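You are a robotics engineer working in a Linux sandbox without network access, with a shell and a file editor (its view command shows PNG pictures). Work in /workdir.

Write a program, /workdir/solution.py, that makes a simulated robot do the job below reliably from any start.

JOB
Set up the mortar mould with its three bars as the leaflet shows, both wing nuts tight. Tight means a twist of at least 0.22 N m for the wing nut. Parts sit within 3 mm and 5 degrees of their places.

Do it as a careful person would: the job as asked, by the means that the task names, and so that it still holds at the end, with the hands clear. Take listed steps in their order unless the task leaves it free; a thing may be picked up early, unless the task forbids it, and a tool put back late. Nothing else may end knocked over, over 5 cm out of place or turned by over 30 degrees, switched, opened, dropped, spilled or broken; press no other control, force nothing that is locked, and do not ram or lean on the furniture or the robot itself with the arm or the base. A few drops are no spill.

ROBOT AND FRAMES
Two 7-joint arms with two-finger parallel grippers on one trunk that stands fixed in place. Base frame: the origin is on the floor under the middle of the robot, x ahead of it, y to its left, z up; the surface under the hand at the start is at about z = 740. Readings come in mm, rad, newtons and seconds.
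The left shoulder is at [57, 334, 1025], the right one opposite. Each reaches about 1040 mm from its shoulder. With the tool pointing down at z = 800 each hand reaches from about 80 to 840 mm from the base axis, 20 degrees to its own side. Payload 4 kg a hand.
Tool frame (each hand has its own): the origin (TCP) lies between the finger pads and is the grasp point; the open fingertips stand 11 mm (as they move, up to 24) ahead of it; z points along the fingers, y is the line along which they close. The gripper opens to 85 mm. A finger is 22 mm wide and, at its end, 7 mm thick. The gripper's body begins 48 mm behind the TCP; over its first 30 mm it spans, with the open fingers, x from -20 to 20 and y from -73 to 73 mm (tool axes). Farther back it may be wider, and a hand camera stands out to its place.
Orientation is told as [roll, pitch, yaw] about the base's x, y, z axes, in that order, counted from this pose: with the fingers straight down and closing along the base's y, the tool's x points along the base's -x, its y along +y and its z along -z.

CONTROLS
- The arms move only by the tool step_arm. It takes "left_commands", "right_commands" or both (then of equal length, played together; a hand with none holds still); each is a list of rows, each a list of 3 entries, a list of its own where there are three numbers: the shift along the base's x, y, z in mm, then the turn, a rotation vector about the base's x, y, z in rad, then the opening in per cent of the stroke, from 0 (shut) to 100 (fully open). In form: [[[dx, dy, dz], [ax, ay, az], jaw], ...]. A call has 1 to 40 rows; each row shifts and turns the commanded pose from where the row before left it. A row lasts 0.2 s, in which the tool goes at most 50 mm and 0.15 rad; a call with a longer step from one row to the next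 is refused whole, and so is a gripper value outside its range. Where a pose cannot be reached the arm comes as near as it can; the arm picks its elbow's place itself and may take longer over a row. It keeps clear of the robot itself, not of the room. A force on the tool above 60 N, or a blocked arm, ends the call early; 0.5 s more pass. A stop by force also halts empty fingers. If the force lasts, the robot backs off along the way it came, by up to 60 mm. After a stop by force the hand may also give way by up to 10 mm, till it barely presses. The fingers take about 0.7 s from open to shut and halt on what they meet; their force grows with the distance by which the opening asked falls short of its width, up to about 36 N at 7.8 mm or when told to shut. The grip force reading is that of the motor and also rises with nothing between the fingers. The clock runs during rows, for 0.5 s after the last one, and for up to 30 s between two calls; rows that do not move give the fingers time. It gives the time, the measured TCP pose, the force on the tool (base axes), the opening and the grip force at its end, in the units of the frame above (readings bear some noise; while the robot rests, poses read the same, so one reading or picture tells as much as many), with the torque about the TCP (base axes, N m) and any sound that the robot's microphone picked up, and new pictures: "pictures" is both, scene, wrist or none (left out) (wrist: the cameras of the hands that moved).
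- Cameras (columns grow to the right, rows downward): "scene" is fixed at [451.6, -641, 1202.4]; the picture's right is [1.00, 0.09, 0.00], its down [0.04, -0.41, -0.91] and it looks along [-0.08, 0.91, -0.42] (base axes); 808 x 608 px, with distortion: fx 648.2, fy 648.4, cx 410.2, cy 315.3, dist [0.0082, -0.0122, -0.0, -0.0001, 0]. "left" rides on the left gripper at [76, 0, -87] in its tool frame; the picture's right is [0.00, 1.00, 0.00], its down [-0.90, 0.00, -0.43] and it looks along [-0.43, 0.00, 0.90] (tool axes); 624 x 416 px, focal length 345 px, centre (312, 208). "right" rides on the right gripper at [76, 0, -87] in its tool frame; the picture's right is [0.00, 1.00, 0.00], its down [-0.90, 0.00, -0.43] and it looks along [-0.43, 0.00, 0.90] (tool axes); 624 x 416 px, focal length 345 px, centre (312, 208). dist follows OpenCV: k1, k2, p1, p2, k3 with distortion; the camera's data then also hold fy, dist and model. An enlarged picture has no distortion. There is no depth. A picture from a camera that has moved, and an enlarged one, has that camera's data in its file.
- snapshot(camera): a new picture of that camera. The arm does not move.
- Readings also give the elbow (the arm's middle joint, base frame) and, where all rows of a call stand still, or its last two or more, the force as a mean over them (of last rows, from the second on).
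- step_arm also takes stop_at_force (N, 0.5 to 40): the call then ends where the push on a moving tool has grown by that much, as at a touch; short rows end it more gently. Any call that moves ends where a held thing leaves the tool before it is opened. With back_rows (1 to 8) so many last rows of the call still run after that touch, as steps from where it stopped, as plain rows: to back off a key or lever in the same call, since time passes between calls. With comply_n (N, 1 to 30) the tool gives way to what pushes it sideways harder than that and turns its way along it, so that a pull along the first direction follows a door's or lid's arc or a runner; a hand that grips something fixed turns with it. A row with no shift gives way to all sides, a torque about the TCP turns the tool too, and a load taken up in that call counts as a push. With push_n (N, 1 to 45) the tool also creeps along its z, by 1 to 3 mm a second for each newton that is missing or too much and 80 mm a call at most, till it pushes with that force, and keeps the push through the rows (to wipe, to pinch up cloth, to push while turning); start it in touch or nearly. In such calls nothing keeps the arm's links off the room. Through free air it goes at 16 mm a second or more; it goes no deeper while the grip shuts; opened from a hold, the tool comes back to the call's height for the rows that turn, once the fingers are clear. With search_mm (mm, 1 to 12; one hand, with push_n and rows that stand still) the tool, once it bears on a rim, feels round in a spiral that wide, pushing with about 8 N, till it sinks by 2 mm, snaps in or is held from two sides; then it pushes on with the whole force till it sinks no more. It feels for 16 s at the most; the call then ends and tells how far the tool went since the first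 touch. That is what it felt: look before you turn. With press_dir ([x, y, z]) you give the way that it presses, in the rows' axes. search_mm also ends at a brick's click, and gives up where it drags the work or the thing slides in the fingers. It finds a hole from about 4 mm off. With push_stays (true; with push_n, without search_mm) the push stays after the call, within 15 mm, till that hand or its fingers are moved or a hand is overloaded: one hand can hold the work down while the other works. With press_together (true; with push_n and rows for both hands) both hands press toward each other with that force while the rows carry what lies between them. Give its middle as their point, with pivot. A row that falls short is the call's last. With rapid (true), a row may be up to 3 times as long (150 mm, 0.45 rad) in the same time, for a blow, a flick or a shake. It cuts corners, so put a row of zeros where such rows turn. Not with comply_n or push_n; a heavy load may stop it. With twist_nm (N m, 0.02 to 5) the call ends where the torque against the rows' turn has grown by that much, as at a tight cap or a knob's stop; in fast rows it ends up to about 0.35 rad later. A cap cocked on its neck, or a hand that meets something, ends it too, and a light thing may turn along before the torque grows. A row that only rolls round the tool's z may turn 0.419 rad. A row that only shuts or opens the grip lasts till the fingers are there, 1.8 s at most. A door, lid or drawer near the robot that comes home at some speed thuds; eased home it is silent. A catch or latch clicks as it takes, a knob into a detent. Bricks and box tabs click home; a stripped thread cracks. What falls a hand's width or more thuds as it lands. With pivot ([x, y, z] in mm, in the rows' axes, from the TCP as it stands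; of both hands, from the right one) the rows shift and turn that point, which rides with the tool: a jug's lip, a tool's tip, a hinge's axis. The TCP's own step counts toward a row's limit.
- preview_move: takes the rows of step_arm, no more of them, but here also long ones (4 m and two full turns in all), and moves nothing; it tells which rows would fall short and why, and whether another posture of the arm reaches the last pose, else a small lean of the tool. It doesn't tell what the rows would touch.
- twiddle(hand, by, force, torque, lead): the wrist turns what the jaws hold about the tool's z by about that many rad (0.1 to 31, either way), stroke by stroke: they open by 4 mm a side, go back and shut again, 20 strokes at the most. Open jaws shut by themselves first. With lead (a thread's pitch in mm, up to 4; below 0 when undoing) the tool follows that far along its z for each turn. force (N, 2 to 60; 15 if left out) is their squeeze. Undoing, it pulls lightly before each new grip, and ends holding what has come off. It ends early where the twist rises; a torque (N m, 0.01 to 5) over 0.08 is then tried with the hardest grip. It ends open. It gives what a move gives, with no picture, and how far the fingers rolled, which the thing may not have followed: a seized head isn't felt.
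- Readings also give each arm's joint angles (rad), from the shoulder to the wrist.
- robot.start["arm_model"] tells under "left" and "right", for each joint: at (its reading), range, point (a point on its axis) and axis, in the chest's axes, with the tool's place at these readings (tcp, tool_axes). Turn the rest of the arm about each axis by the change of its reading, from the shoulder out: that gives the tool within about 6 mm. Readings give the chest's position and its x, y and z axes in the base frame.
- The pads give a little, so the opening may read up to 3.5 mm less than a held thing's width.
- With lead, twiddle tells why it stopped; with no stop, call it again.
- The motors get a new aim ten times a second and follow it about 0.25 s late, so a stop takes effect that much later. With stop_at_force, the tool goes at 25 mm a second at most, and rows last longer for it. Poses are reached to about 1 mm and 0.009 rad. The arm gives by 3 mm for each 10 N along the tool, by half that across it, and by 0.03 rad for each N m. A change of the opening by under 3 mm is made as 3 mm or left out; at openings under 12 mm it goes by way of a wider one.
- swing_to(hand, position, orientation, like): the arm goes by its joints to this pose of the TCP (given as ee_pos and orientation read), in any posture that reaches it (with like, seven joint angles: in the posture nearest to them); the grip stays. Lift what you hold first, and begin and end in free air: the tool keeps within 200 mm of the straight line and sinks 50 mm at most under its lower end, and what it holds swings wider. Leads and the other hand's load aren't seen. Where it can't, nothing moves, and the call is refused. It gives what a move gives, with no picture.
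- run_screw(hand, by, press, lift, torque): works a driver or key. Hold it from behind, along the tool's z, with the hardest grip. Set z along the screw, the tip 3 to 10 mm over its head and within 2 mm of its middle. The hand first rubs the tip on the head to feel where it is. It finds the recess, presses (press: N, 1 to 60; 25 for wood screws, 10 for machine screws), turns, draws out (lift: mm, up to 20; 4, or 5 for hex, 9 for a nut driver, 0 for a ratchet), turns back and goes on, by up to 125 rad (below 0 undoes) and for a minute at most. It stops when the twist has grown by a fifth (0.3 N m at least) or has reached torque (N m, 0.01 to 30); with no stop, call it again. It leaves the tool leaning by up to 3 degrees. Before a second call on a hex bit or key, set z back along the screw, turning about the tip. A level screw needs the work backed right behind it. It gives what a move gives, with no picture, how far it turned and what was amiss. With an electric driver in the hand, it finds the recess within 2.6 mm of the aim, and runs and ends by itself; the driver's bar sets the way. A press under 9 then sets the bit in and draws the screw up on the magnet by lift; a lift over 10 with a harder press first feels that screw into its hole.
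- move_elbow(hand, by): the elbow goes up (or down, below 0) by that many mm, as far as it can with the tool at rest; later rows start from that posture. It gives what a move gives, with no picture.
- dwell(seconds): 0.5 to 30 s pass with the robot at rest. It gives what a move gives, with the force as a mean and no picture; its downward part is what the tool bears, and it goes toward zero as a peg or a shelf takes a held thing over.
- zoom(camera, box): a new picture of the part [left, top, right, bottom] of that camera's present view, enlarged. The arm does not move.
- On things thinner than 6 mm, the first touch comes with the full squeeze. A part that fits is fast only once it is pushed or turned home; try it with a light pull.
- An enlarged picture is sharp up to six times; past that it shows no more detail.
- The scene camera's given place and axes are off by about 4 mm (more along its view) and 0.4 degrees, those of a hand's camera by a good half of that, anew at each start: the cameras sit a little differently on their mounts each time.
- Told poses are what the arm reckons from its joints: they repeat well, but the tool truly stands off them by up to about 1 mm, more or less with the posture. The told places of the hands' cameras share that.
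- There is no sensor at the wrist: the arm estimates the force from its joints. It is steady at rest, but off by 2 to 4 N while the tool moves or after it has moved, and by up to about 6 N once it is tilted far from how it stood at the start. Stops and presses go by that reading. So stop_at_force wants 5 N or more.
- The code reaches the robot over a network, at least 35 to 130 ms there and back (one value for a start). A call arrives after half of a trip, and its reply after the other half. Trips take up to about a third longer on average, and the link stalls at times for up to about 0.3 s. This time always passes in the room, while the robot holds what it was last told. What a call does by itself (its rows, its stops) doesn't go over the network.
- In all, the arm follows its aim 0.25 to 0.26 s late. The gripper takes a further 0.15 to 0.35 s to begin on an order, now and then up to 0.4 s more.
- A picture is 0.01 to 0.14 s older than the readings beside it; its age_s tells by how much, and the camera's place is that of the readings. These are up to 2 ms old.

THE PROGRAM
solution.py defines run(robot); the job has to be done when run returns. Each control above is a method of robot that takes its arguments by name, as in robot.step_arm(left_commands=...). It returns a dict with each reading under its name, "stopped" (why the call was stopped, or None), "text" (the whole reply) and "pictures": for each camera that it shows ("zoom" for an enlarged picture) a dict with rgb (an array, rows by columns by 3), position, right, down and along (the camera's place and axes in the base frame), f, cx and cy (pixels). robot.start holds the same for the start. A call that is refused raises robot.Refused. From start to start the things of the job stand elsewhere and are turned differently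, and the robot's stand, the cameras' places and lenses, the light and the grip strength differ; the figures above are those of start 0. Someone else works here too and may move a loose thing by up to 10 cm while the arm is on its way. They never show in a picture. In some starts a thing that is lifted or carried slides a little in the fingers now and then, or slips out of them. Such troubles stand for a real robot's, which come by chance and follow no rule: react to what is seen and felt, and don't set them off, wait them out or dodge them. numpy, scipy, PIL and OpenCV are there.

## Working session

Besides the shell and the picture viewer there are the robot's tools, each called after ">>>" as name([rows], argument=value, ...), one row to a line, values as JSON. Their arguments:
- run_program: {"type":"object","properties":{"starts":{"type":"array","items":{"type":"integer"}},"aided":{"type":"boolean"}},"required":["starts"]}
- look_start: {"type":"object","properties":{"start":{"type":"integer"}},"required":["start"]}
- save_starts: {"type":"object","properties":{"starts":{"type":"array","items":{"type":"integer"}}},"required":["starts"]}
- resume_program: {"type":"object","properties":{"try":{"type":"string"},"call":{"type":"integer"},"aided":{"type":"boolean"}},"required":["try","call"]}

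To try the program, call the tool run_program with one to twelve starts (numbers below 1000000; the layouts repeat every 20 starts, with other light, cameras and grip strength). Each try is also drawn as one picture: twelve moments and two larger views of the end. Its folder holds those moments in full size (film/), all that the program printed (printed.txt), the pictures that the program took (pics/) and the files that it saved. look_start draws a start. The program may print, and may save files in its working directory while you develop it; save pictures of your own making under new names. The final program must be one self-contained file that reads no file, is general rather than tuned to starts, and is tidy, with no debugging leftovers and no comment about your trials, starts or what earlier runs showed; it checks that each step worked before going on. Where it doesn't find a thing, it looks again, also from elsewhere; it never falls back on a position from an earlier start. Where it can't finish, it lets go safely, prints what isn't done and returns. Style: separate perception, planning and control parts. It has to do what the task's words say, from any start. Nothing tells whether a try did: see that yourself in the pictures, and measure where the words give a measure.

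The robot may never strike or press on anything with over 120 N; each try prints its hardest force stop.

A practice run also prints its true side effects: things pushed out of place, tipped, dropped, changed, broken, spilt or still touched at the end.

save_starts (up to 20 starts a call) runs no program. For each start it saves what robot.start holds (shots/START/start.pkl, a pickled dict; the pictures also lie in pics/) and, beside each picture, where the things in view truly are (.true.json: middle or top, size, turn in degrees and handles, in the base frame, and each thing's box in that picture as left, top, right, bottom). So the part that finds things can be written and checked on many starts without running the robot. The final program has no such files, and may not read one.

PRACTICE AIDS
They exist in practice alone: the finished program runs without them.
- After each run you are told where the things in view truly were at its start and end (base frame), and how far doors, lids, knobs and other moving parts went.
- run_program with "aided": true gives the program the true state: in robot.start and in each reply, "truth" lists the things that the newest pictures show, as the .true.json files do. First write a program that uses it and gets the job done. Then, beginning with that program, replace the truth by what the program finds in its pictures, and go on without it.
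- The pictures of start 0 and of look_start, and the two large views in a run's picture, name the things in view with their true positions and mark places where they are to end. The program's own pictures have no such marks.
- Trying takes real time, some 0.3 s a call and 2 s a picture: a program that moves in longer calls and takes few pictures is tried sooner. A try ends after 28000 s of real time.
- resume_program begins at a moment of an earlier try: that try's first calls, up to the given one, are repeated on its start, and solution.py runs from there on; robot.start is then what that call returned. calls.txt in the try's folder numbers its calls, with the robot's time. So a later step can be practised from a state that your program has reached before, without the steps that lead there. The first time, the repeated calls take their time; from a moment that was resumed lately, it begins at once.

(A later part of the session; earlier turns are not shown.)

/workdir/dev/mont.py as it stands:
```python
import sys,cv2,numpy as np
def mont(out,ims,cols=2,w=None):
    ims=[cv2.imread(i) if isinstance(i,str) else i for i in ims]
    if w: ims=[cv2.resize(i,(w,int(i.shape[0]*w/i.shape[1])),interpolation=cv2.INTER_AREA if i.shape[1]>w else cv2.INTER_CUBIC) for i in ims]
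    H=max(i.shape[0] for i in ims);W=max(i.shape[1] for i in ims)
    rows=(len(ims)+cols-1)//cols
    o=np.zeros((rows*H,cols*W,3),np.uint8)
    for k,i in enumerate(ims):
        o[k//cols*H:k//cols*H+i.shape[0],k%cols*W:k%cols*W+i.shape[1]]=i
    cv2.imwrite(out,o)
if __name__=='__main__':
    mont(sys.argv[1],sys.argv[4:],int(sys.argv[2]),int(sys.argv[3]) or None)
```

View /workdir/pics/m.png

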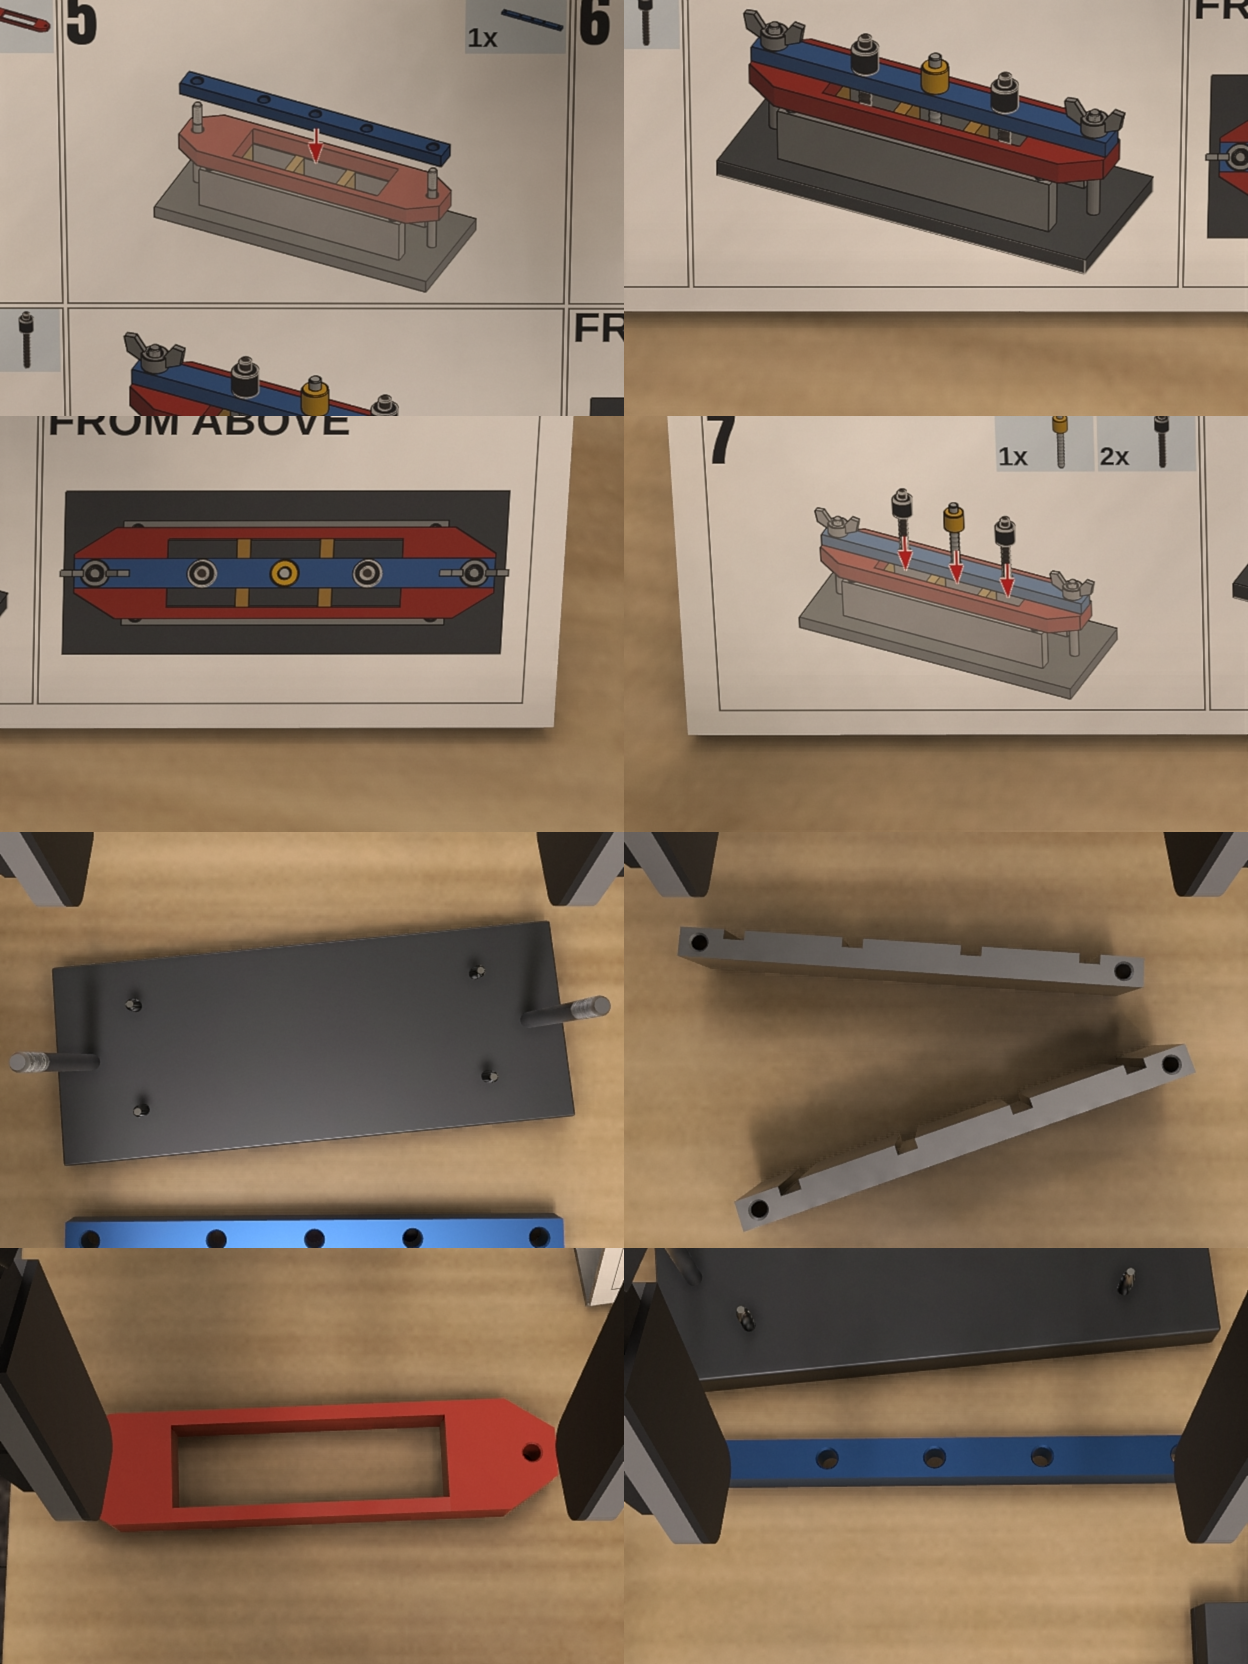

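```bash
cd /workdir; cat > dev/lib0.py <<'EOF'
import numpy as np, cv2, pickle, time
from scipy.spatial.transform import Rotation as Rot
np.set_printoptions(precision=3,suppress=True,linewidth=160)
R0=np.diag([-1.,1.,-1.])
CAMP=np.array([76.,0,-87.])
def rot(rpy): return Rot.from_euler('xyz',rpy).as_matrix()@R0
def rpy(R): return Rot.from_matrix(R@R0).as_euler('xyz')
def Rz(a): return Rot.from_rotvec([0,0,np.radians(a)]).as_matrix()
def Ry(a): return Rot.from_rotvec([0,np.radians(a),0]).as_matrix()
def Rx(a): return Rot.from_rotvec([np.radians(a),0,0]).as_matrix()
LOG=[]
def save(): pickle.dump(LOG,open('log.pkl','wb'))
class Arm:
    def __init__(s,robot,hand):
        s.r=robot;s.h=hand;s.upd(robot.start);s.jaw=100
    def upd(s,r):
        s.last=r;LOG.append(r)
        s.p=np.array(r[s.h+'_ee_pos'],float);s.R=rot(r[s.h+'_orientation']);s.q=np.array(r[s.h+'_joint angles']);s.F=np.array(r[s.h+'_ft_force']);s.w=r[s.h+'_opening'];s.M=np.array(r[s.h+'_moment'])
        return r
    def rows(s,rows,**kw):
        return s.upd(s.r.step_arm(**{s.h+'_commands':[[list(map(float,a)),list(map(float,b)),float(c)] for a,b,c in rows]},**kw))
    def go(s,p=None,R=None,jaw=None,v=45,w=0.14,hold=0,fine=0,**kw):
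        p=s.p if p is None else np.array(p,float);R=s.R if R is None else R
        if jaw is not None:s.jaw=jaw
        d=p-s.p;a=Rot.from_matrix(R@s.R.T).as_rotvec()
        n=max(1,int(np.ceil(max(np.linalg.norm(d)/v,np.linalg.norm(a)/w))))
        rows=[[d/n,a/n,s.jaw]]*n+[[[0,0,0],[0,0,0],s.jaw]]*hold
        while rows:
            k=dict(kw)
            if len(rows)>40 or fine:k.pop('pictures',None)
            r=s.rows(rows[:40],**k);rows=rows[40:]
            if r['stopped']:
                print('stopped',r['stopped']);return r
        e=np.linalg.norm(s.p-p)
        if e>3:print('off by',s.p-p,[l for l in r['text'].split('\n') if 'reach' in l])
        if fine:return s.go(p,R,fine=fine-1,**kw)
        return r
    def aim(s,target,dist,R,**kw):
        al=R@np.array([-0.43,0,0.9028])
        cam=np.array(target)-al*dist
        return s.go(cam-R@CAMP,R,**kw)
    def snap(s):
        r=s.r.snapshot(camera=s.h);LOG.append(r);s.pic=r['pictures'][s.h];return s.pic
    def zm(s,pic,P,w):
        u=px(pic,P);hh=w*2/3
        x=np.clip(u[0]-w/2,0,624-w);y=np.clip(u[1]-hh/2,0,416-hh)
        r=s.r.zoom(camera=s.h,box=[int(round(t)) for t in (x,y,x+w,y+hh)]);LOG.append(r);return r['pictures']['zoom']
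def px(pic,P):
    d=np.array(P)-pic['position'];z=d@pic['along']
    return np.array([pic['cx']+pic['f']*(d@pic['right'])/z,pic['cy']+pic['f']*(d@pic['down'])/z])
def extra(r):
    return [l for l in r['text'].split('\n') if not l.startswith(('left_','right_','chest','time'))]
EOF
cat dev/lib0.py > solution.py; cat >> solution.py <<'EOF'
def run(robot):
    import os;print(os.getcwd(),os.listdir('.'),os.path.exists('/workdir/dev'))
    L=Arm(robot,'left');Rr=Arm(robot,'right')
    Rr.go([450,-400,1100])
    def look(P,d,R,w):
        L.go([L.p[0],L.p[1],max(L.p[2],950)])
        t=time.time();r=L.aim(P,d,R,pictures='wrist');t1=time.time()
        L.zm(r['pictures']['left'],P,w);print('t',t1-t,time.time()-t1,r['time'])
    look([391,83,748],210,Ry(20)@R0,108)
    look([391,83,748],220,Rz(18)@Ry(-25)@R0,108)
    look([324,43,770],230,Ry(20)@R0,330)
    look([324,43,770],280,Ry(-25)@R0,300)
    look([595,-29,790],250,Ry(-35)@R0,270)
    look([516,150,790],250,Ry(-35)@R0,210)
    L.go([500,250,950],R0)
    for i in range(3):
        L.go([500,250,950],R0);print(L.p,L.last['left_orientation'])
    for d in ([.1,0,0],)*5+([-.1,0,0],)*5+([0,.2,0],)*4+([0,-.2,0],)*4:
        L.rows([[d,[0,0,0],100]]);print(d,L.p,L.last['left_orientation'],L.F,L.q)
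    for i in range(3):
        p=L.snap();print({k:v for k,v in p.items() if k!='rgb'})
    print(LOG[-1].keys())
    print(robot.preview_move(left_commands=[[[500,0,0],[0,0,0],100]])['text'])
    print(robot.preview_move(left_commands=[[[0,0,0],[0,0,3],100],[[0,0,0],[0,0,3],100]]))
    print(robot.preview_move(left_commands=[[[50,0,0],[0,0,0],100]]))
    save()
EOF
```

```text
(no output)
```

>>> run_program(starts=[0])

```text
start 0: the program ran to its end; ended at 42 s after 47 calls; force stops 0; side effects: none; picture: runs/005_start0/film.png
truly, at the start (base frame, mm): mould base middle [516.0, 250.0, 788.0], turned -84.0 degrees; grooved wall middle [373.0, 548.0, 760.0], turned -71.0 degrees; grooved wall middle [444.0, 570.0, 760.0], turned -94.0 degrees; brass divider middle [323.0, 109.0, 766.0], turned -89.0 degrees; brass divider middle [324.0, 65.0, 766.0], turned -89.0 degrees; brass divider middle [324.0, 21.0, 766.0], turned -89.0 degrees; brass divider middle [325.0, -23.0, 766.0], turned -89.0 degrees; red hopper frame middle [610.0, 574.0, 748.0], turned -88.0 degrees; blue bar guide middle [419.0, 248.0, 746.0], turned -90.0 degrees; black collared bar middle [595.0, -29.0, 788.0], turned -97.0 degrees; yellow collared bar middle [588.0, -83.0, 788.0], turned -97.0 degrees; black collared bar middle [602.0, 26.0, 788.0], turned -97.0 degrees; wing nut middle [391.0, 83.0, 748.0], turned 108.0 degrees; wing nut middle [370.0, -115.0, 748.0], turned -126.0 degrees; bar holder middle [595.0, -29.0, 756.0], turned -97.0 degrees; leaflet middle [825.0, 236.0, 873.0], turned -81.0 degrees
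truly, at the end (base frame, mm): mould base middle [516.0, 250.0, 788.0], turned -84.0 degrees; grooved wall middle [373.0, 548.0, 760.0], turned -71.0 degrees; grooved wall middle [444.0, 570.0, 760.0], turned -94.0 degrees; brass divider middle [323.0, 109.0, 766.0], turned -89.0 degrees; brass divider middle [324.0, 65.0, 766.0], turned -89.0 degrees; brass divider middle [324.0, 21.0, 766.0], turned -89.0 degrees; brass divider middle [325.0, -23.0, 766.0], turned -89.0 degrees; red hopper frame middle [610.0, 574.0, 748.0], turned -88.0 degrees; blue bar guide middle [419.0, 248.0, 746.0], turned -90.0 degrees; black collared bar middle [595.0, -29.0, 788.0], turned -97.0 degrees; yellow collared bar middle [588.0, -83.0, 788.0], turned -97.0 degrees; black collared bar middle [602.0, 26.0, 788.0], turned -97.0 degrees; wing nut middle [391.0, 83.0, 748.0], turned 108.0 degrees; wing nut middle [370.0, -115.0, 748.0], turned -126.0 degrees; divider holder middle [324.0, 43.0, 749.0], turned -89.0 degrees; leaflet middle [825.0, 236.0, 873.0], turned -81.0 degrees
[0.0, 0.002, -0.002] [ 1.  -0.1  0.8] [-0.353  0.557 -0.824  1.625  0.436  1.155  2.567]
[-0.1, 0, 0] [500.5 249.7 950.1] [0.0, 0.002, -0.002] [ 1.  -0.1  1. ] [-0.353  0.557 -0.824  1.625  0.436  1.155  2.567]
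[-0.1, 0, 0] [500.5 249.7 950.2] [0.0, 0.002, -0.002] [ 1.1 -0.1  0.7] [-0.353  0.557 -0.824  1.625  0.436  1.155  2.567]
[-0.1, 0, 0] [500.5 249.7 950.1] [0.0, 0.002, -0.002] [ 0.9 -0.1  0.8] [-0.353  0.557 -0.824  1.625  0.436  1.155  2.567]
[0, 0.2, 0] [500.5 249.7 950.1] [0.0, 0.002, -0.002] [0.9 0.  0.8] [-0.353  0.557 -0.824  1.625  0.436  1.155  2.567]
[0, 0.2, 0] [500.5 249.7 950.2] [0.0, 0.002, -0.002] [1.  0.  0.8] [-0.353  0.557 -0.824  1.625  0.436  1.155  2.567]
[0, 0.2, 0] [500.5 249.7 950.1] [0.0, 0.002, -0.002] [ 1.1 -0.1  0.7] [-0.353  0.557 -0.824  1.625  0.436  1.155  2.567]
[0, 0.2, 0] [500.4 250.9 950.3] [0.0, 0.002, -0.002] [1.5 0.8 1.2] [-0.356  0.557 -0.826  1.627  0.436  1.155  2.569]
[0, -0.2, 0] [500.4 250.8 950.4] [0.0, 0.002, -0.002] [1.4 0.8 1.1] [-0.356  0.557 -0.824  1.627  0.436  1.155  2.569]
[0, -0.2, 0] [500.4 249.9 950.5] [0.0, 0.002, -0.002] [ 0.8  0.9 -0.1] [-0.353  0.557 -0.824  1.625  0.436  1.155  2.567]
[0, -0.2, 0] [500.4 249.9 950.4] [0.0, 0.002, -0.002] [ 0.9  1.  -0.3] [-0.353  0.557 -0.824  1.625  0.436  1.155  2.567]
[0, -0.2, 0] [500.4 249.9 950.5] [0.0, 0.002, -0.002] [ 0.8  1.2 -0.2] [-0.353  0.557 -0.824  1.625  0.436  1.155  2.567]
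{'position': array([ 424.8,  251. , 1037.8]), 'right': array([ 0.002,  1.   , -0.003]), 'down': array([ 0.904, -0.001,  0.428]), 'along': array([ 0.428, -0.004, -0.904]), 'f': 345.1, 'cx': 312.0, 'cy': 208.0, 'age_s': 0.118}
{'position': array([ 424.8,  251. , 1037.8]), 'right': array([ 0.002,  1.   , -0.003]), 'down': array([ 0.904, -0.001,  0.428]), 'along': array([ 0.428, -0.004, -0.904]), 'f': 345.1, 'cx': 312.0, 'cy': 208.0, 'age_s': 0.121}
{'position': array([ 424.8,  250.9, 1037.8]), 'right': array([ 0.002,  1.   , -0.003]), 'down': array([ 0.904, -0.001,  0.428]), 'along': array([ 0.428, -0.004, -0.904]), 'f': 345.1, 'cx': 312.0, 'cy': 208.0, 'age_s': 0.115}
dict_keys(['stopped', 'text', 'taken', 'pictures'])
left hand would fall short: row 1 (row 1: joint 4 at its end (1 is at the shoulder); short by 249.0 mm and 0.0 rad; no clear posture reaches the last pose from here)
{'stopped': None, 'text': 'every row is in reach', 'every row is in reach': '', 'pictures': {}}
{'stopped': None, 'text': 'every row is in reach', 'every row is in reach': '', 'pictures': {}}
```

```bash
cd /workdir; cut -c1-400 runs/005_start0/printed.txt; python3 - <<'EOF'
import sys;sys.path.insert(0,'/workdir/dev')
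from mont import *;import glob
f=sorted(glob.glob('/workdir/runs/005_start0/pics/0*zoom.png'))
mont('/workdir/pics/m.png',[cv2.imread(x)[::-1,::-1] for x in f],2)
EOF
```

```text
/workdir/runs/005_start0 ['.link', 'solution.py', 'printed.txt', 'pics'] True
t 2.0444040298461914 0.6811506748199463 6.5
t 1.7287335395812988 0.36599016189575195 10.6
t 2.0784847736358643 0.36423468589782715 13.9
t 1.622908592224121 0.6020917892456055 17.0
t 1.5456039905548096 0.4087250232696533 20.0
t 1.6469042301177979 0.6417262554168701 22.8
[500.9 249.5 949. ] [0.007, 0.003, 0.005]
[499.4 250.9 950.1] [0.0, -0.007, -0.002]
[499.9 249.6 950.2] [0.0, 0.002, -0.002]
[0.1, 0, 0] [500.8 249.8 949.9] [0.0, 0.002, -0.002] [ 0.5 -0.4  1. ] [-0.353  0.559 -0.824  1.623  0.436  1.155  2.567]
[0.1, 0, 0] [500.5 249.7 950.2] [0.0, 0.002, -0.002] [ 0.8 -0.2  0.8] [-0.353  0.557 -0.824  1.625  0.436  1.155  2.567]
[0.1, 0, 0] [500.5 249.7 950.2] [0.0, 0.002, -0.002] [ 0.9 -0.1  0.8] [-0.353  0.557 -0.824  1.625  0.436  1.155  2.567]
[0.1, 0, 0] [500.5 249.7 950.1] [0.0, 0.002, -0.002] [ 1.1 -0.1  0.7] [-0.353  0.557 -0.824  1.625  0.436  1.155  2.567]
[0.1, 0, 0] [500.5 249.7 950.1] [0.0, 0.002, -0.002] [0.9 0.  0.9] [-0.353  0.557 -0.824  1.625  0.436  1.155  2.567]
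[-0.1, 0, 0] [500.5 249.7 950.2] [0.0, 0.002, -0.002] [0.9 0.1 0.8] [-0.353  0.557 -0.824  1.625  0.436  1.155  2.567]
[-0.1, 0, 0] [500.5 249.7 950.2] [0.0, 0.002, -0.002] [ 1.  -0.1  0.8] [-0.353  0.557 -0.824  1.625  0.436  1.155  2.567]
[-0.1, 0, 0] [500.5 249.7 950.1] [0.0, 0.002, -0.002] [ 1.  -0.1  1. ] [-0.353  0.557 -0.824  1.625  0.436  1.155  2.567]
[-0.1, 0, 0] [500.5 249.7 950.2] [0.0, 0.002, -0.002] [ 1.1 -0.1  0.7] [-0.353  0.557 -0.824  1.625  0.436  1.155  2.567]
[-0.1, 0, 0] [500.5 249.7 950.1] [0.0, 0.002, -0.002] [ 0.9 -0.1  0.8] [-0.353  0.557 -0.824  1.625  0.436  1.155  2.567]
[0, 0.2, 0] [500.5 249.7 950.1] [0.0, 0.002, -0.002] [0.9 0.  0.8] [-0.353  0.557 -0.824  1.625  0.436  1.155  2.567]
[0, 0.2, 0] [500.5 249.7 950.2] [0.0, 0.002, -0.002] [1.  0.  0.8] [-0.353  0.557 -0.824  1.625  0.436  1.155  2.567]
[0, 0.2, 0] [500.5 249.7 950.1] [0.0, 0.002, -0.002] [ 1.1 -0.1  0.7] [-0.353  0.557 -0.824  1.625  0.436  1.155  2.567]
[0, 0.2, 0] [500.4 250.9 950.3] [0.0, 0.002, -0.002] [1.5 0.8 1.2] [-0.356  0.557 -0.826  1.627  0.436  1.155  2.569]
[0, -0.2, 0] [500.4 250.8 950.4] [0.0, 0.002, -0.002] [1.4 0.8 1.1] [-0.356  0.557 -0.824  1.627  0.436  1.155  2.569]
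[0, -0.2, 0] [500.4 249.9 950.5] [0.0, 0.002, -0.002] [ 0.8  0.9 -0.1] [-0.353  0.557 -0.824  1.625  0.436  1.155  2.567]
[0, -0.2, 0] [500.4 249.9 950.4] [0.0, 0.002, -0.002] [ 0.9  1.  -0.3] [-0.353  0.557 -0.824  1.625  0.436  1.155  2.567]
[0, -0.2, 0] [500.4 249.9 950.5] [0.0, 0.002, -0.002] [ 0.8  1.2 -0.2] [-0.353  0.557 -0.824  1.625  0.436  1.155  2.567]
{'position': array([ 424.8,  251. , 1037.8]), 'right': array([ 0.002,  1.   , -0.003]), 'down': array([ 0.904, -0.001,  0.428]), 'along': array([ 0.428, -0.004, -0.904]), 'f': 345.1, 'cx': 312.0, 'cy': 208.0, 'age_s': 0.118}
{'position': array([ 424.8,  251. , 1037.8]), 'right': array([ 0.002,  1.   , -0.003]), 'down': array([ 0.904, -0.001,  0.428]), 'along': array([ 0.428, -0.004, -0.904]), 'f': 345.1, 'cx': 312.0, 'cy': 208.0, 'age_s': 0.121}
{'position': array([ 424.8,  250.9, 1037.8]), 'right': array([ 0.002,  1.   , -0.003]), 'down': array([ 0.904, -0.001,  0.428]), 'along': array([ 0.428, -0.004, -0.904]), 'f': 345.1, 'cx': 312.0, 'cy': 208.0, 'age_s': 0.115}
dict_keys(['stopped', 'text', 'taken', 'pictures'])
left hand would fall short: row 1 (row 1: joint 4 at its end (1 is at the shoulder); short by 249.0 mm and 0.0 rad; no clear posture reaches the last pose from here)
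{'stopped': None, 'text': 'every row is in reach', 'every row is in reach': '', 'pictures': {}}
{'stopped': None, 'text': 'every row is in reach', 'every row is in reach': '', 'pictures': {}}
```

View /workdir/pics/m.png

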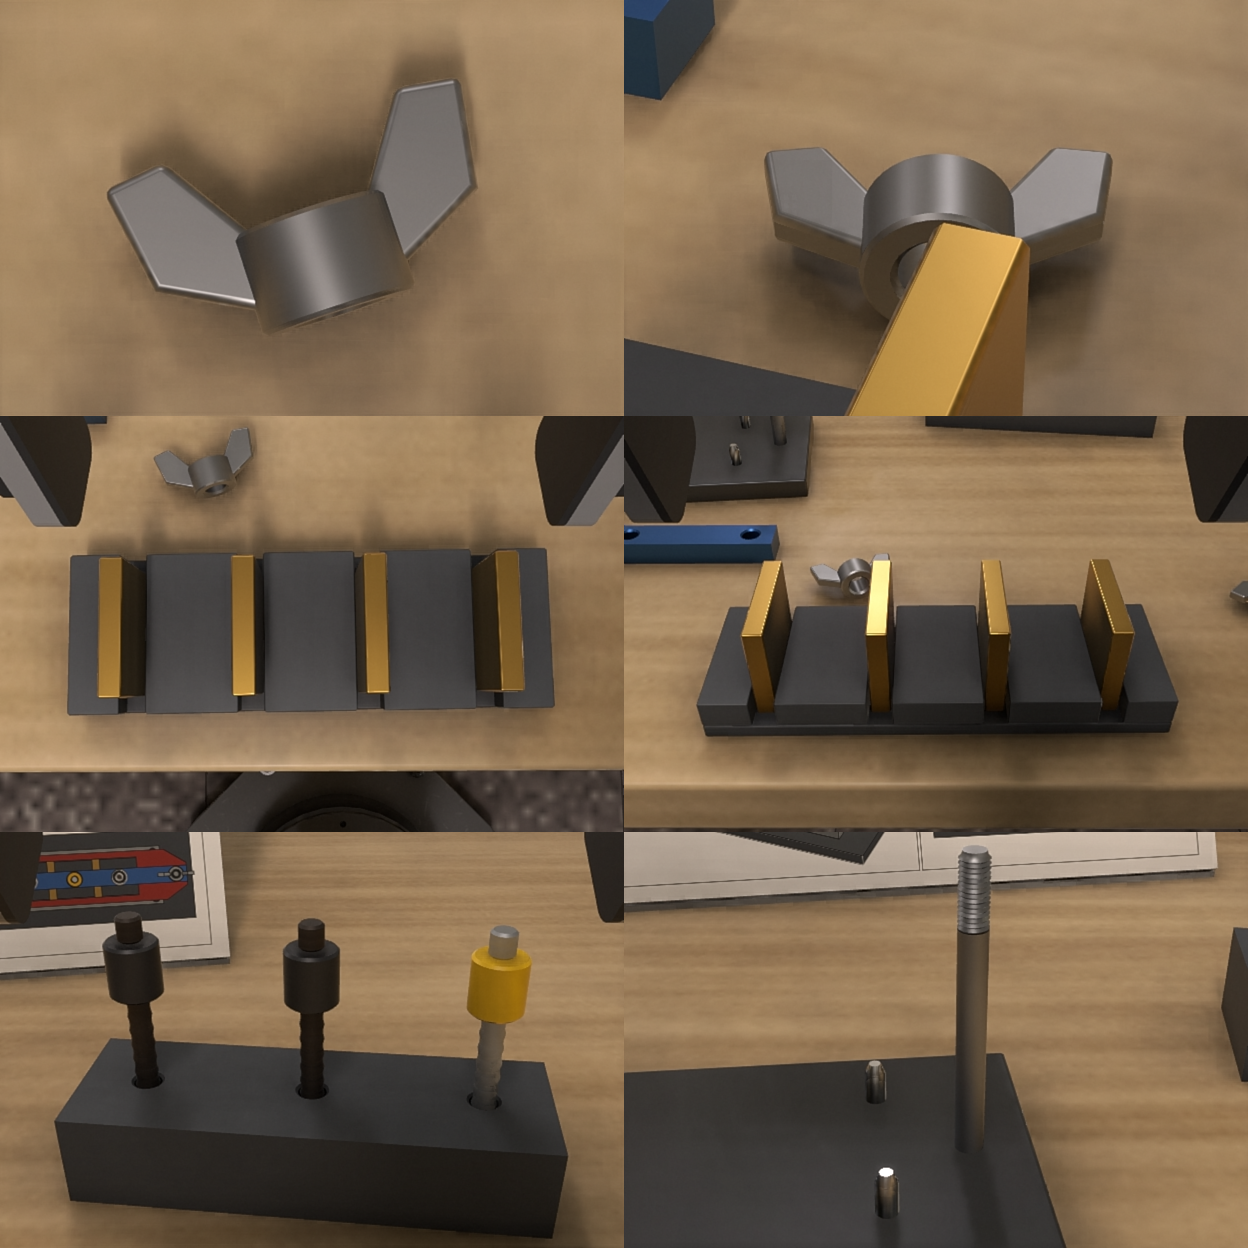

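```bash
cd /workdir; cat > solution.py <<'EOF'
import sys;sys.path.insert(0,'/workdir/dev')
from lib0 import *
def run(robot):
    L=Arm(robot,'left')
    cp=L.p.copy();cR=L.R.copy()
    out=[]
    def st(tag,d,a=(0,0,0),n=1,hold=0,**kw):
        nonlocal cp,cR
        d=np.array(d,float);a=np.array(a,float)
        L.rows([[d/n,a/n,100]]*n+[[[0,0,0],[0,0,0],100]]*hold,**kw)
        cp=cp+d;cR=Rot.from_rotvec(a).as_matrix()@cR
        out.append('%s d%s e%s r%s F%s t%.1f'%(tag,np.round(d,1),np.round(L.p-cp,1),np.round(1000*Rot.from_matrix(L.R@cR.T).as_rotvec()),L.F,L.last['time']))
    st('big',[0,-70,-150],n=5)
    for i in range(2):st('wait',[0,0,0],n=5)
    for i in range(8):st('x',[.3,0,0])
    for i in range(8):st('x',[-.3,0,0])
    for i in range(8):st('y',[0,.3,0])
    for i in range(8):st('z',[0,0,-1])
    for i in range(3):
        st('up',[0,0,10],n=1);st('dn',[0,0,-10],n=1)
    for i in range(3):
        st('up',[0,0,10],n=10);st('dn',[0,0,-10],n=10)
    for i in range(2):
        st('up',[0,0,10],n=1);st('dnF',[0,0,-10],n=2,stop_at_force=8)
    for i in range(4):st('rz',[0,0,0],[0,0,.003])
    for i in range(4):st('rx',[0,0,0],[.003,0,0])
    rng=np.random.default_rng(0)
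    for i in range(8):st('rnd',rng.normal(size=3)*3)
    for i in range(8):st('rndh',rng.normal(size=3)*3,hold=3)
    open('out.txt','w').write('\n'.join(out))
EOF
```

```text
(no output)
```

>>> run_program(starts=[0])

```text
start 0: the program ran to its end; ended at 75 s after 75 calls; force stops 0; side effects: none; picture: runs/006_start0/film.png
truly, at the start (base frame, mm): mould base middle [516.0, 250.0, 788.0], turned -84.0 degrees; grooved wall middle [373.0, 548.0, 760.0], turned -71.0 degrees; grooved wall middle [444.0, 570.0, 760.0], turned -94.0 degrees; brass divider middle [323.0, 109.0, 766.0], turned -89.0 degrees; brass divider middle [324.0, 65.0, 766.0], turned -89.0 degrees; brass divider middle [324.0, 21.0, 766.0], turned -89.0 degrees; brass divider middle [325.0, -23.0, 766.0], turned -89.0 degrees; red hopper frame middle [610.0, 574.0, 748.0], turned -88.0 degrees; blue bar guide middle [419.0, 248.0, 746.0], turned -90.0 degrees; black collared bar middle [595.0, -29.0, 788.0], turned -97.0 degrees; yellow collared bar middle [588.0, -83.0, 788.0], turned -97.0 degrees; black collared bar middle [602.0, 26.0, 788.0], turned -97.0 degrees; wing nut middle [391.0, 83.0, 748.0], turned 108.0 degrees; wing nut middle [370.0, -115.0, 748.0], turned -126.0 degrees; bar holder middle [595.0, -29.0, 756.0], turned -97.0 degrees; leaflet middle [825.0, 236.0, 873.0], turned -81.0 degrees
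truly, at the end (base frame, mm): mould base middle [516.0, 250.0, 788.0], turned -84.0 degrees; grooved wall middle [373.0, 548.0, 760.0], turned -71.0 degrees; grooved wall middle [444.0, 570.0, 760.0], turned -94.0 degrees; brass divider middle [323.0, 109.0, 766.0], turned -89.0 degrees; brass divider middle [324.0, 65.0, 766.0], turned -89.0 degrees; brass divider middle [324.0, 21.0, 766.0], turned -89.0 degrees; brass divider middle [325.0, -23.0, 766.0], turned -89.0 degrees; red hopper frame middle [610.0, 574.0, 748.0], turned -88.0 degrees; blue bar guide middle [419.0, 248.0, 746.0], turned -90.0 degrees; black collared bar middle [595.0, -29.0, 788.0], turned -97.0 degrees; yellow collared bar middle [588.0, -83.0, 788.0], turned -97.0 degrees; black collared bar middle [602.0, 26.0, 788.0], turned -97.0 degrees; wing nut middle [391.0, 83.0, 748.0], turned 108.0 degrees; wing nut middle [370.0, -115.0, 748.0], turned -126.0 degrees; bar holder middle [595.0, -29.0, 756.0], turned -97.0 degrees; leaflet middle [825.0, 236.0, 873.0], turned -81.0 degrees
```

```bash
cd /workdir; cat runs/006_start0/out.txt | tr -s ' '
```

```text
big d[ 0. -70. -150.] e[-0.3 -0.1 0.3] r[0. 2. 0.] F[ 0. 0.7 -0.2] t1.7
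wait d[0. 0. 0.] e[-0.4 0. 0.2] r[0. 0. 0.] F[-0.1 0.8 0. ] t3.3
wait d[0. 0. 0.] e[-0.4 0. 0.2] r[0. 0. 0.] F[-0.3 0.7 -0.1] t4.8
x d[0.3 0. 0. ] e[0.4 0.2 0.2] r[0. 0. 0.] F[0.3 0.2 1.4] t5.6
x d[0.3 0. 0. ] e[0. 0.2 0.1] r[0. 0. 0.] F[0.2 0.2 1.3] t6.3
x d[0.3 0. 0. ] e[-0.3 0.2 0.2] r[0. 0. 0.] F[0.2 0.2 1.2] t7.1
x d[0.3 0. 0. ] e[-0.6 0.2 0.1] r[0. 0. 0.] F[0.2 0.1 1.2] t7.8
x d[0.3 0. 0. ] e[0. 0.2 0.2] r[0. 0. 0.] F[0.5 0.7 1.1] t8.6
x d[0.3 0. 0. ] e[-0.4 0.3 0.2] r[0. 0. 0.] F[0.4 0.7 1.3] t9.4
x d[0.3 0. 0. ] e[-0.7 0.3 0.3] r[0. 0. 0.] F[0.4 0.7 1.2] t10.1
x d[0.3 0. 0. ] e[ 0.1 0.2 -0.1] r[0. 0. 0.] F[0.9 1.1 0.7] t10.9
x d[-0.3 0. 0. ] e[ 0.3 0.2 -0.1] r[0. 0. 0.] F[0.8 0.9 0.6] t11.6
x d[-0.3 0. 0. ] e[-0.4 0.2 0.1] r[0. 0. 0.] F[ 0.5 1. -0.6] t12.4
x d[-0.3 0. 0. ] e[-0.1 0.2 0. ] r[0. 0. 0.] F[ 0.7 0.9 -0.6] t13.2
x d[-0.3 0. 0. ] e[0.2 0.2 0. ] r[0. 0. 0.] F[ 0.7 0.7 -0.7] t13.9
x d[-0.3 0. 0. ] e[-0.4 0.2 0.2] r[0. 0. 0.] F[0.9 0.4 0.3] t14.7
x d[-0.3 0. 0. ] e[0. 0.2 0.2] r[0. 0. 0.] F[0.9 0.5 0.4] t15.4
x d[-0.3 0. 0. ] e[0.3 0.2 0.2] r[0. 0. 0.] F[0.9 0.6 0.4] t16.2
x d[-0.3 0. 0. ] e[-0.7 -0.1 0.1] r[0. 0. 0.] F[1.1 0. 1.1] t16.9
y d[0. 0.3 0. ] e[-0.6 -0.4 0.1] r[0. 0. 0.] F[1. 0.1 1. ] t17.7
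y d[0. 0.3 0. ] e[-0.6 -0.7 0.1] r[0. 0. 0.] F[1.1 0.1 1. ] t18.4
y d[0. 0.3 0. ] e[-0.6 0.2 -0.1] r[0. 0. 0.] F[1.7 0.2 1.1] t19.2
y d[0. 0.3 0. ] e[-0.6 -0.2 0. ] r[0. 0. 0.] F[1.7 0.2 1.1] t19.9
y d[0. 0.3 0. ] e[-0.6 -0.5 0. ] r[0. 0. 0.] F[1.6 0.2 1.1] t20.7
y d[0. 0.3 0. ] e[0.4 0.5 0.1] r[0. 0. 0.] F[ 0.3 -0.3 1. ] t21.5
y d[0. 0.3 0. ] e[0.3 0.1 0. ] r[0. 0. 0.] F[ 0.2 -0.5 1. ] t22.2
y d[0. 0.3 0. ] e[ 0.3 -0.2 0.1] r[0. 0. 0.] F[ 0.3 -0.5 1.2] t23.0
z d[ 0. 0. -1.] e[ 0.3 -0.2 -0.1] r[0. 0. 0.] F[ 0.9 -0.4 -0.2] t23.7
z d[ 0. 0. -1.] e[ 0.1 -0.1 -0.1] r[0. 2. 0.] F[ 1.7 -0.4 -0.4] t24.5
z d[ 0. 0. -1.] e[ 0.2 -0. -0.2] r[0. 0. 0.] F[ 2.3 -0.6 1.3] t25.2
z d[ 0. 0. -1.] e[ 0.4 -0. -0.2] r[0. 0. 0.] F[1.8 0.3 1.1] t26.0
z d[ 0. 0. -1.] e[ 0. -0.1 -0.3] r[0. 0. 0.] F[1.4 0.2 0.7] t26.7
z d[ 0. 0. -1.] e[-0.1 -0.1 0.6] r[0. 0. 0.] F[1.4 0.3 0.8] t27.5
z d[ 0. 0. -1.] e[-0.1 -0. 0.5] r[0. 0. 0.] F[1.3 0.6 0.8] t28.2
z d[ 0. 0. -1.] e[ 0. -0.2 0.4] r[0. 0. 0.] F[0.9 0. 1.8] t29.0
up d[ 0. 0. 10.] e[-0.6 -0.1 -0.1] r[0. 0. 0.] F[ 1.4 0.6 -1.8] t29.8
dn d[ 0. 0. -10.] e[-0.1 0.2 -0.3] r[0. 0. 0.] F[ 0.6 -0.4 0.6] t30.5
up d[ 0. 0. 10.] e[-0.1 0.3 0.6] r[0. 0. 0.] F[ 1.8 0.4 -0.4] t31.3
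dn d[ 0. 0. -10.] e[0. 0.1 0. ] r[0. 2. 0.] F[2. 0.8 1.1] t32.0
up d[ 0. 0. 10.] e[-0.3 0.2 0.9] r[0. 0. 0.] F[ 1. 0.6 -1. ] t32.8
dn d[ 0. 0. -10.] e[-0.2 0.3 0.5] r[0. 2. 0.] F[1.7 0.3 1.7] t33.5
up d[ 0. 0. 10.] e[-0.1 0.2 0.8] r[0. 0. 0.] F[ 1.5 1.2 -0.3] t36.1
dn d[ 0. 0. -10.] e[ 0. 0.2 -0.1] r[0. 0. 0.] F[1.2 1.5 1.8] t38.6
up d[ 0. 0. 10.] e[-0.3 0.5 0. ] r[0. 0. 0.] F[ 1.3 0.7 -0.4] t41.2
dn d[ 0. 0. -10.] e[-0.1 0.2 0.5] r[0. 2. 0.] F[1.9 1.7 1.3] t43.8
up d[ 0. 0. 10.] e[-0.2 0.5 0.1] r[0. 0. 0.] F[ 1.6 -0.6 -1.5] t46.3
dn d[ 0. 0. -10.] e[ 0. 0.2 -0.2] r[0. 2. 0.] F[1.6 1.1 0.4] t48.9
up d[ 0. 0. 10.] e[-0.5 0.3 -0.2] r[0. 0. 0.] F[ 1.1 -0.3 0. ] t49.6
dnF d[ 0. 0. -10.] e[-0.4 0.6 0.2] r[0. 2. 0.] F[1.6 0.6 1.7] t50.6
up d[ 0. 0. 10.] e[-0.7 0.4 0.1] r[0. 0. 0.] F[ 0.3 1.2 -0.8] t51.3
dnF d[ 0. 0. -10.] e[-0.4 -0.5 -0.5] r[0. 0. 0.] F[1.9 0.4 0.9] t52.3
rz d[0. 0. 0.] e[-0.5 -0.3 -0.3] r[-0. 0. -3.] F[2.1 0.5 0.8] t53.0
rz d[0. 0. 0.] e[-0.5 -0.4 -0.3] r[ 0. -0. 3.] F[1.7 0.9 0. ] t53.8
rz d[0. 0. 0.] e[-0.5 -0.3 -0.2] r[ 0. -0. -0.] F[1.7 0.8 0.1] t54.5
rz d[0. 0. 0.] e[-0.5 -0.3 -0.2] r[ 0. -0. -3.] F[1.8 0.9 0.1] t55.3
rx d[0. 0. 0.] e[-0.5 -0.3 -0.2] r[-3. 0. -3.] F[1.6 0.9 0.1] t56.1
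rx d[0. 0. 0.] e[-0.6 -0.4 -0.3] r[ 3. 2. -4.] F[1.5 0.9 0.8] t56.8
rx d[0. 0. 0.] e[-0.5 -0.4 -0.2] r[-0. 2. -4.] F[1.4 0.9 0.8] t57.6
rx d[0. 0. 0.] e[-0.5 -0.4 -0.2] r[-3. 2. -4.] F[1.4 0.9 0.8] t58.3
rnd d[ 0.4 -0.4 1.9] e[0. 0.4 0.7] r[-3. 2. -4.] F[1. 0.6 0.2] t59.1
rnd d[ 0.3 -1.6 1.1] e[ 0. -0.4 0.3] r[-3. 2. -4.] F[1.8 0.2 0.6] t59.8
rnd d[ 3.9 2.8 -2.1] e[-0.3 -0. 0.1] r[-3. 2. -4.] F[ 0.2 -0.3 0.9] t60.6
rnd d[-3.8 -1.9 0.1] e[-0.4 -0.3 -0.5] r[-3. 2. -4.] F[0.8 1.8 1.3] t61.4
rnd d[-7. -0.7 -3.7] e[-0.2 -0.1 0.3] r[-3. 0. -4.] F[0.8 0.4 0.3] t62.1
rnd d[-2.2 -1.6 -0.9] e[-0.4 -0.1 0.1] r[-3. 2. -4.] F[ 1.5 0.7 -0.6] t62.9
rnd d[ 1.2 3.1 -0.4] e[-0.3 0.4 -0.4] r[-3. 2. -4.] F[ 0.8 -1. -0.9] t63.6
rnd d[ 4.1 -2. 1.1] e[ 0. -0. 0.5] r[-3. 2. -4.] F[ 1.1 0.6 -0.6] t64.4
rndh d[ 2.7 0.3 -2.2] e[-0.1 0. 0.2] r[-3. 2. -4.] F[ 1.2 -0.1 0.1] t65.8
rndh d[-2.8 -1.4 0.7] e[ 0.5 -0. 0.5] r[-3. 2. -4.] F[1.5 1.5 0.6] t67.1
rndh d[-3. -0.6 -0.5] e[-0.3 0.3 0.7] r[-3. 2. -4.] F[1.7 0.6 0.1] t68.5
rndh d[1.6 0.6 1.1] e[-0.1 -0.1 0.1] r[-3. 2. -4.] F[0.2 2.7 0. ] t69.8
rndh d[-2. -0.4 2.4] e[-0.2 -0.1 0.2] r[-3. 2. -4.] F[ 1.5 1.4 -0.3] t71.2
rndh d[ 4.5 -3.8 4.5] e[-0.8 0.3 -0.1] r[-3. 2. -4.] F[0.2 0.8 1.4] t72.5
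rndh d[4. 2.3 0.8] e[-0.4 -0.2 0.5] r[-3. 2. -4.] F[0.4 0.6 0.4] t73.9
rndh d[-0.9 4.4 5.9] e[ 0.1 -0.1 -0.1] r[-3. 2. -4.] F[ 0.8 -0.5 -1.6] t75.2
```

```bash
cd /workdir; cat > solution.py <<'EOF'
import sys;sys.path.insert(0,'/workdir/dev')
from lib0 import *
def run(robot):
    L=Arm(robot,'left');Rr=Arm(robot,'right')
    Rr.go([450,-400,1100])
    D={}
    def look(tag,P,d,R,zs=()):
        L.go([L.p[0],L.p[1],max(L.p[2],930)])
        r=L.aim(P,d,R,pictures='wrist',hold=1)
        p=r['pictures']['left']
        D.setdefault(tag,[]).append(dict(pic=p,p=L.p,R=L.R,q=L.q,zooms=[L.zm(p,Q,w) for Q,w in zs]))
    B=np.array([516,250,750.])
    ax=np.array([np.cos(np.radians(-84)),np.sin(np.radians(-84)),0])
    for yaw,pit,d in ((0,15,300),(0,-20,300),(60,0,300),(96,0,300),(96,15,330),(150,0,300),(186,0,300),(120,-15,330)):
        R=Rz(yaw)@Ry(pit)@R0
        look('base',B+R@[-15,0,0],d,R,[(B+ax*95+[0,0,35],170),(B-ax*95+[0,0,35],170)])
    W=np.array([444,570,780.]);ax=np.array([np.cos(np.radians(-94)),np.sin(np.radians(-94)),0])
    for yaw,pit,d in ((90,20,200),(45,0,240),(150,0,240)):
        R=Rz(yaw)@Ry(pit)@R0
        look('wall',W+R@[-15,0,0],d,R,[(W+ax*60,150),(W-ax*60,150)])
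    W=np.array([610,574,756.])
    for yaw,pit,d in ((90,10,260),(45,0,280)):
        R=Rz(yaw)@Ry(pit)@R0
        look('frame',W+R@[-15,0,0],d,R,[(W+ax*85,150),(W-ax*85,150)])
    W=np.array([419,248,752.])
    for yaw,pit,d in ((0,15,260),(90,10,280)):
        R=Rz(yaw)@Ry(pit)@R0
        look('guide',W+R@[-15,0,0],d,R,[(W+ax*80,150),(W-ax*80,150)])
    W=np.array([324,43,770.])
    for yaw,pit,d in ((0,15,230),(90,0,240),(45,-10,240)):
        R=Rz(yaw)@Ry(pit)@R0
        look('rack',W+R@[-15,0,0],d,R,[(W+ax*45,180),(W-ax*45,180)])
    W=np.array([595,-29,800.])
    for yaw,pit,d in ((0,-30,240),(0,10,240),(-40,-15,240)):
        R=Rz(yaw)@Ry(pit)@R0
        look('bars',W+R@[-15,0,0],d,R,[(W+ax*55,180),(W,180)])
    W=np.array([370,-115,748.5])
    for yaw,pit,d in ((0,20,190),(54,-20,200),(-36,-20,200),(-100,-10,200)):
        R=Rz(yaw)@Ry(pit)@R0
        look('nut',W,d,R,[(W,105)])
    pickle.dump(D,open('D.pkl','wb'))
EOF
```

```text
(no output)
```

>>> run_program(starts=[0])

```text
start 0: the program ran to its end; ended at 86 s after 97 calls; force stops 0; side effects: none; picture: runs/007_start0/film.png
truly, at the start (base frame, mm): mould base middle [516.0, 250.0, 788.0], turned -84.0 degrees; grooved wall middle [373.0, 548.0, 760.0], turned -71.0 degrees; grooved wall middle [444.0, 570.0, 760.0], turned -94.0 degrees; brass divider middle [323.0, 109.0, 766.0], turned -89.0 degrees; brass divider middle [324.0, 65.0, 766.0], turned -89.0 degrees; brass divider middle [324.0, 21.0, 766.0], turned -89.0 degrees; brass divider middle [325.0, -23.0, 766.0], turned -89.0 degrees; red hopper frame middle [610.0, 574.0, 748.0], turned -88.0 degrees; blue bar guide middle [419.0, 248.0, 746.0], turned -90.0 degrees; black collared bar middle [595.0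, -29.0, 788.0], turned -97.0 degrees; yellow collared bar middle [588.0, -83.0, 788.0], turned -97.0 degrees; black collared bar middle [602.0, 26.0, 788.0], turned -97.0 degrees; wing nut middle [391.0, 83.0, 748.0], turned 108.0 degrees; wing nut middle [370.0, -115.0, 748.0], turned -126.0 degrees; bar holder middle [595.0, -29.0, 756.0], turned -97.0 degrees; leaflet middle [825.0, 236.0, 873.0], turned -81.0 degrees
truly, at the end (base frame, mm): mould base middle [516.0, 250.0, 788.0], turned -84.0 degrees; grooved wall middle [373.0, 548.0, 760.0], turned -71.0 degrees; brass divider middle [323.0, 109.0, 766.0], turned -89.0 degrees; brass divider middle [324.0, 65.0, 766.0], turned -89.0 degrees; brass divider middle [324.0, 21.0, 766.0], turned -89.0 degrees; brass divider middle [325.0, -23.0, 766.0], turned -89.0 degrees; red hopper frame middle [610.0, 574.0, 748.0], turned -88.0 degrees; blue bar guide middle [419.0, 248.0, 746.0], turned -90.0 degrees; black collared bar middle [595.0, -29.0, 788.0], turned -97.0 degrees; yellow collared bar middle [588.0, -83.0, 788.0], turned -97.0 degrees; black collared bar middle [602.0, 26.0, 788.0], turned -97.0 degrees; wing nut middle [391.0, 83.0, 748.0], turned 108.0 degrees; wing nut middle [370.0, -115.0, 748.0], turned -126.0 degrees; divider holder middle [324.0, 43.0, 749.0], turned -89.0 degrees; bar holder middle [595.0, -29.0, 756.0], turned -97.0 degrees; steel thumb nut middle [615.0, -405.0, 747.0], turned -90.0 degrees
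```

```bash
cd /workdir; python3 - <<'EOF'
import sys;sys.path.insert(0,'/workdir/dev')
from mont import *;import glob,pickle
D=pickle.load(open('runs/007_start0/D.pkl','rb'))
mont('/workdir/pics/m.png',[v['pic']['rgb'][:,:,::-1] for k in D for v in D[k]],5,380)
EOF
```

```text
(no output)
```

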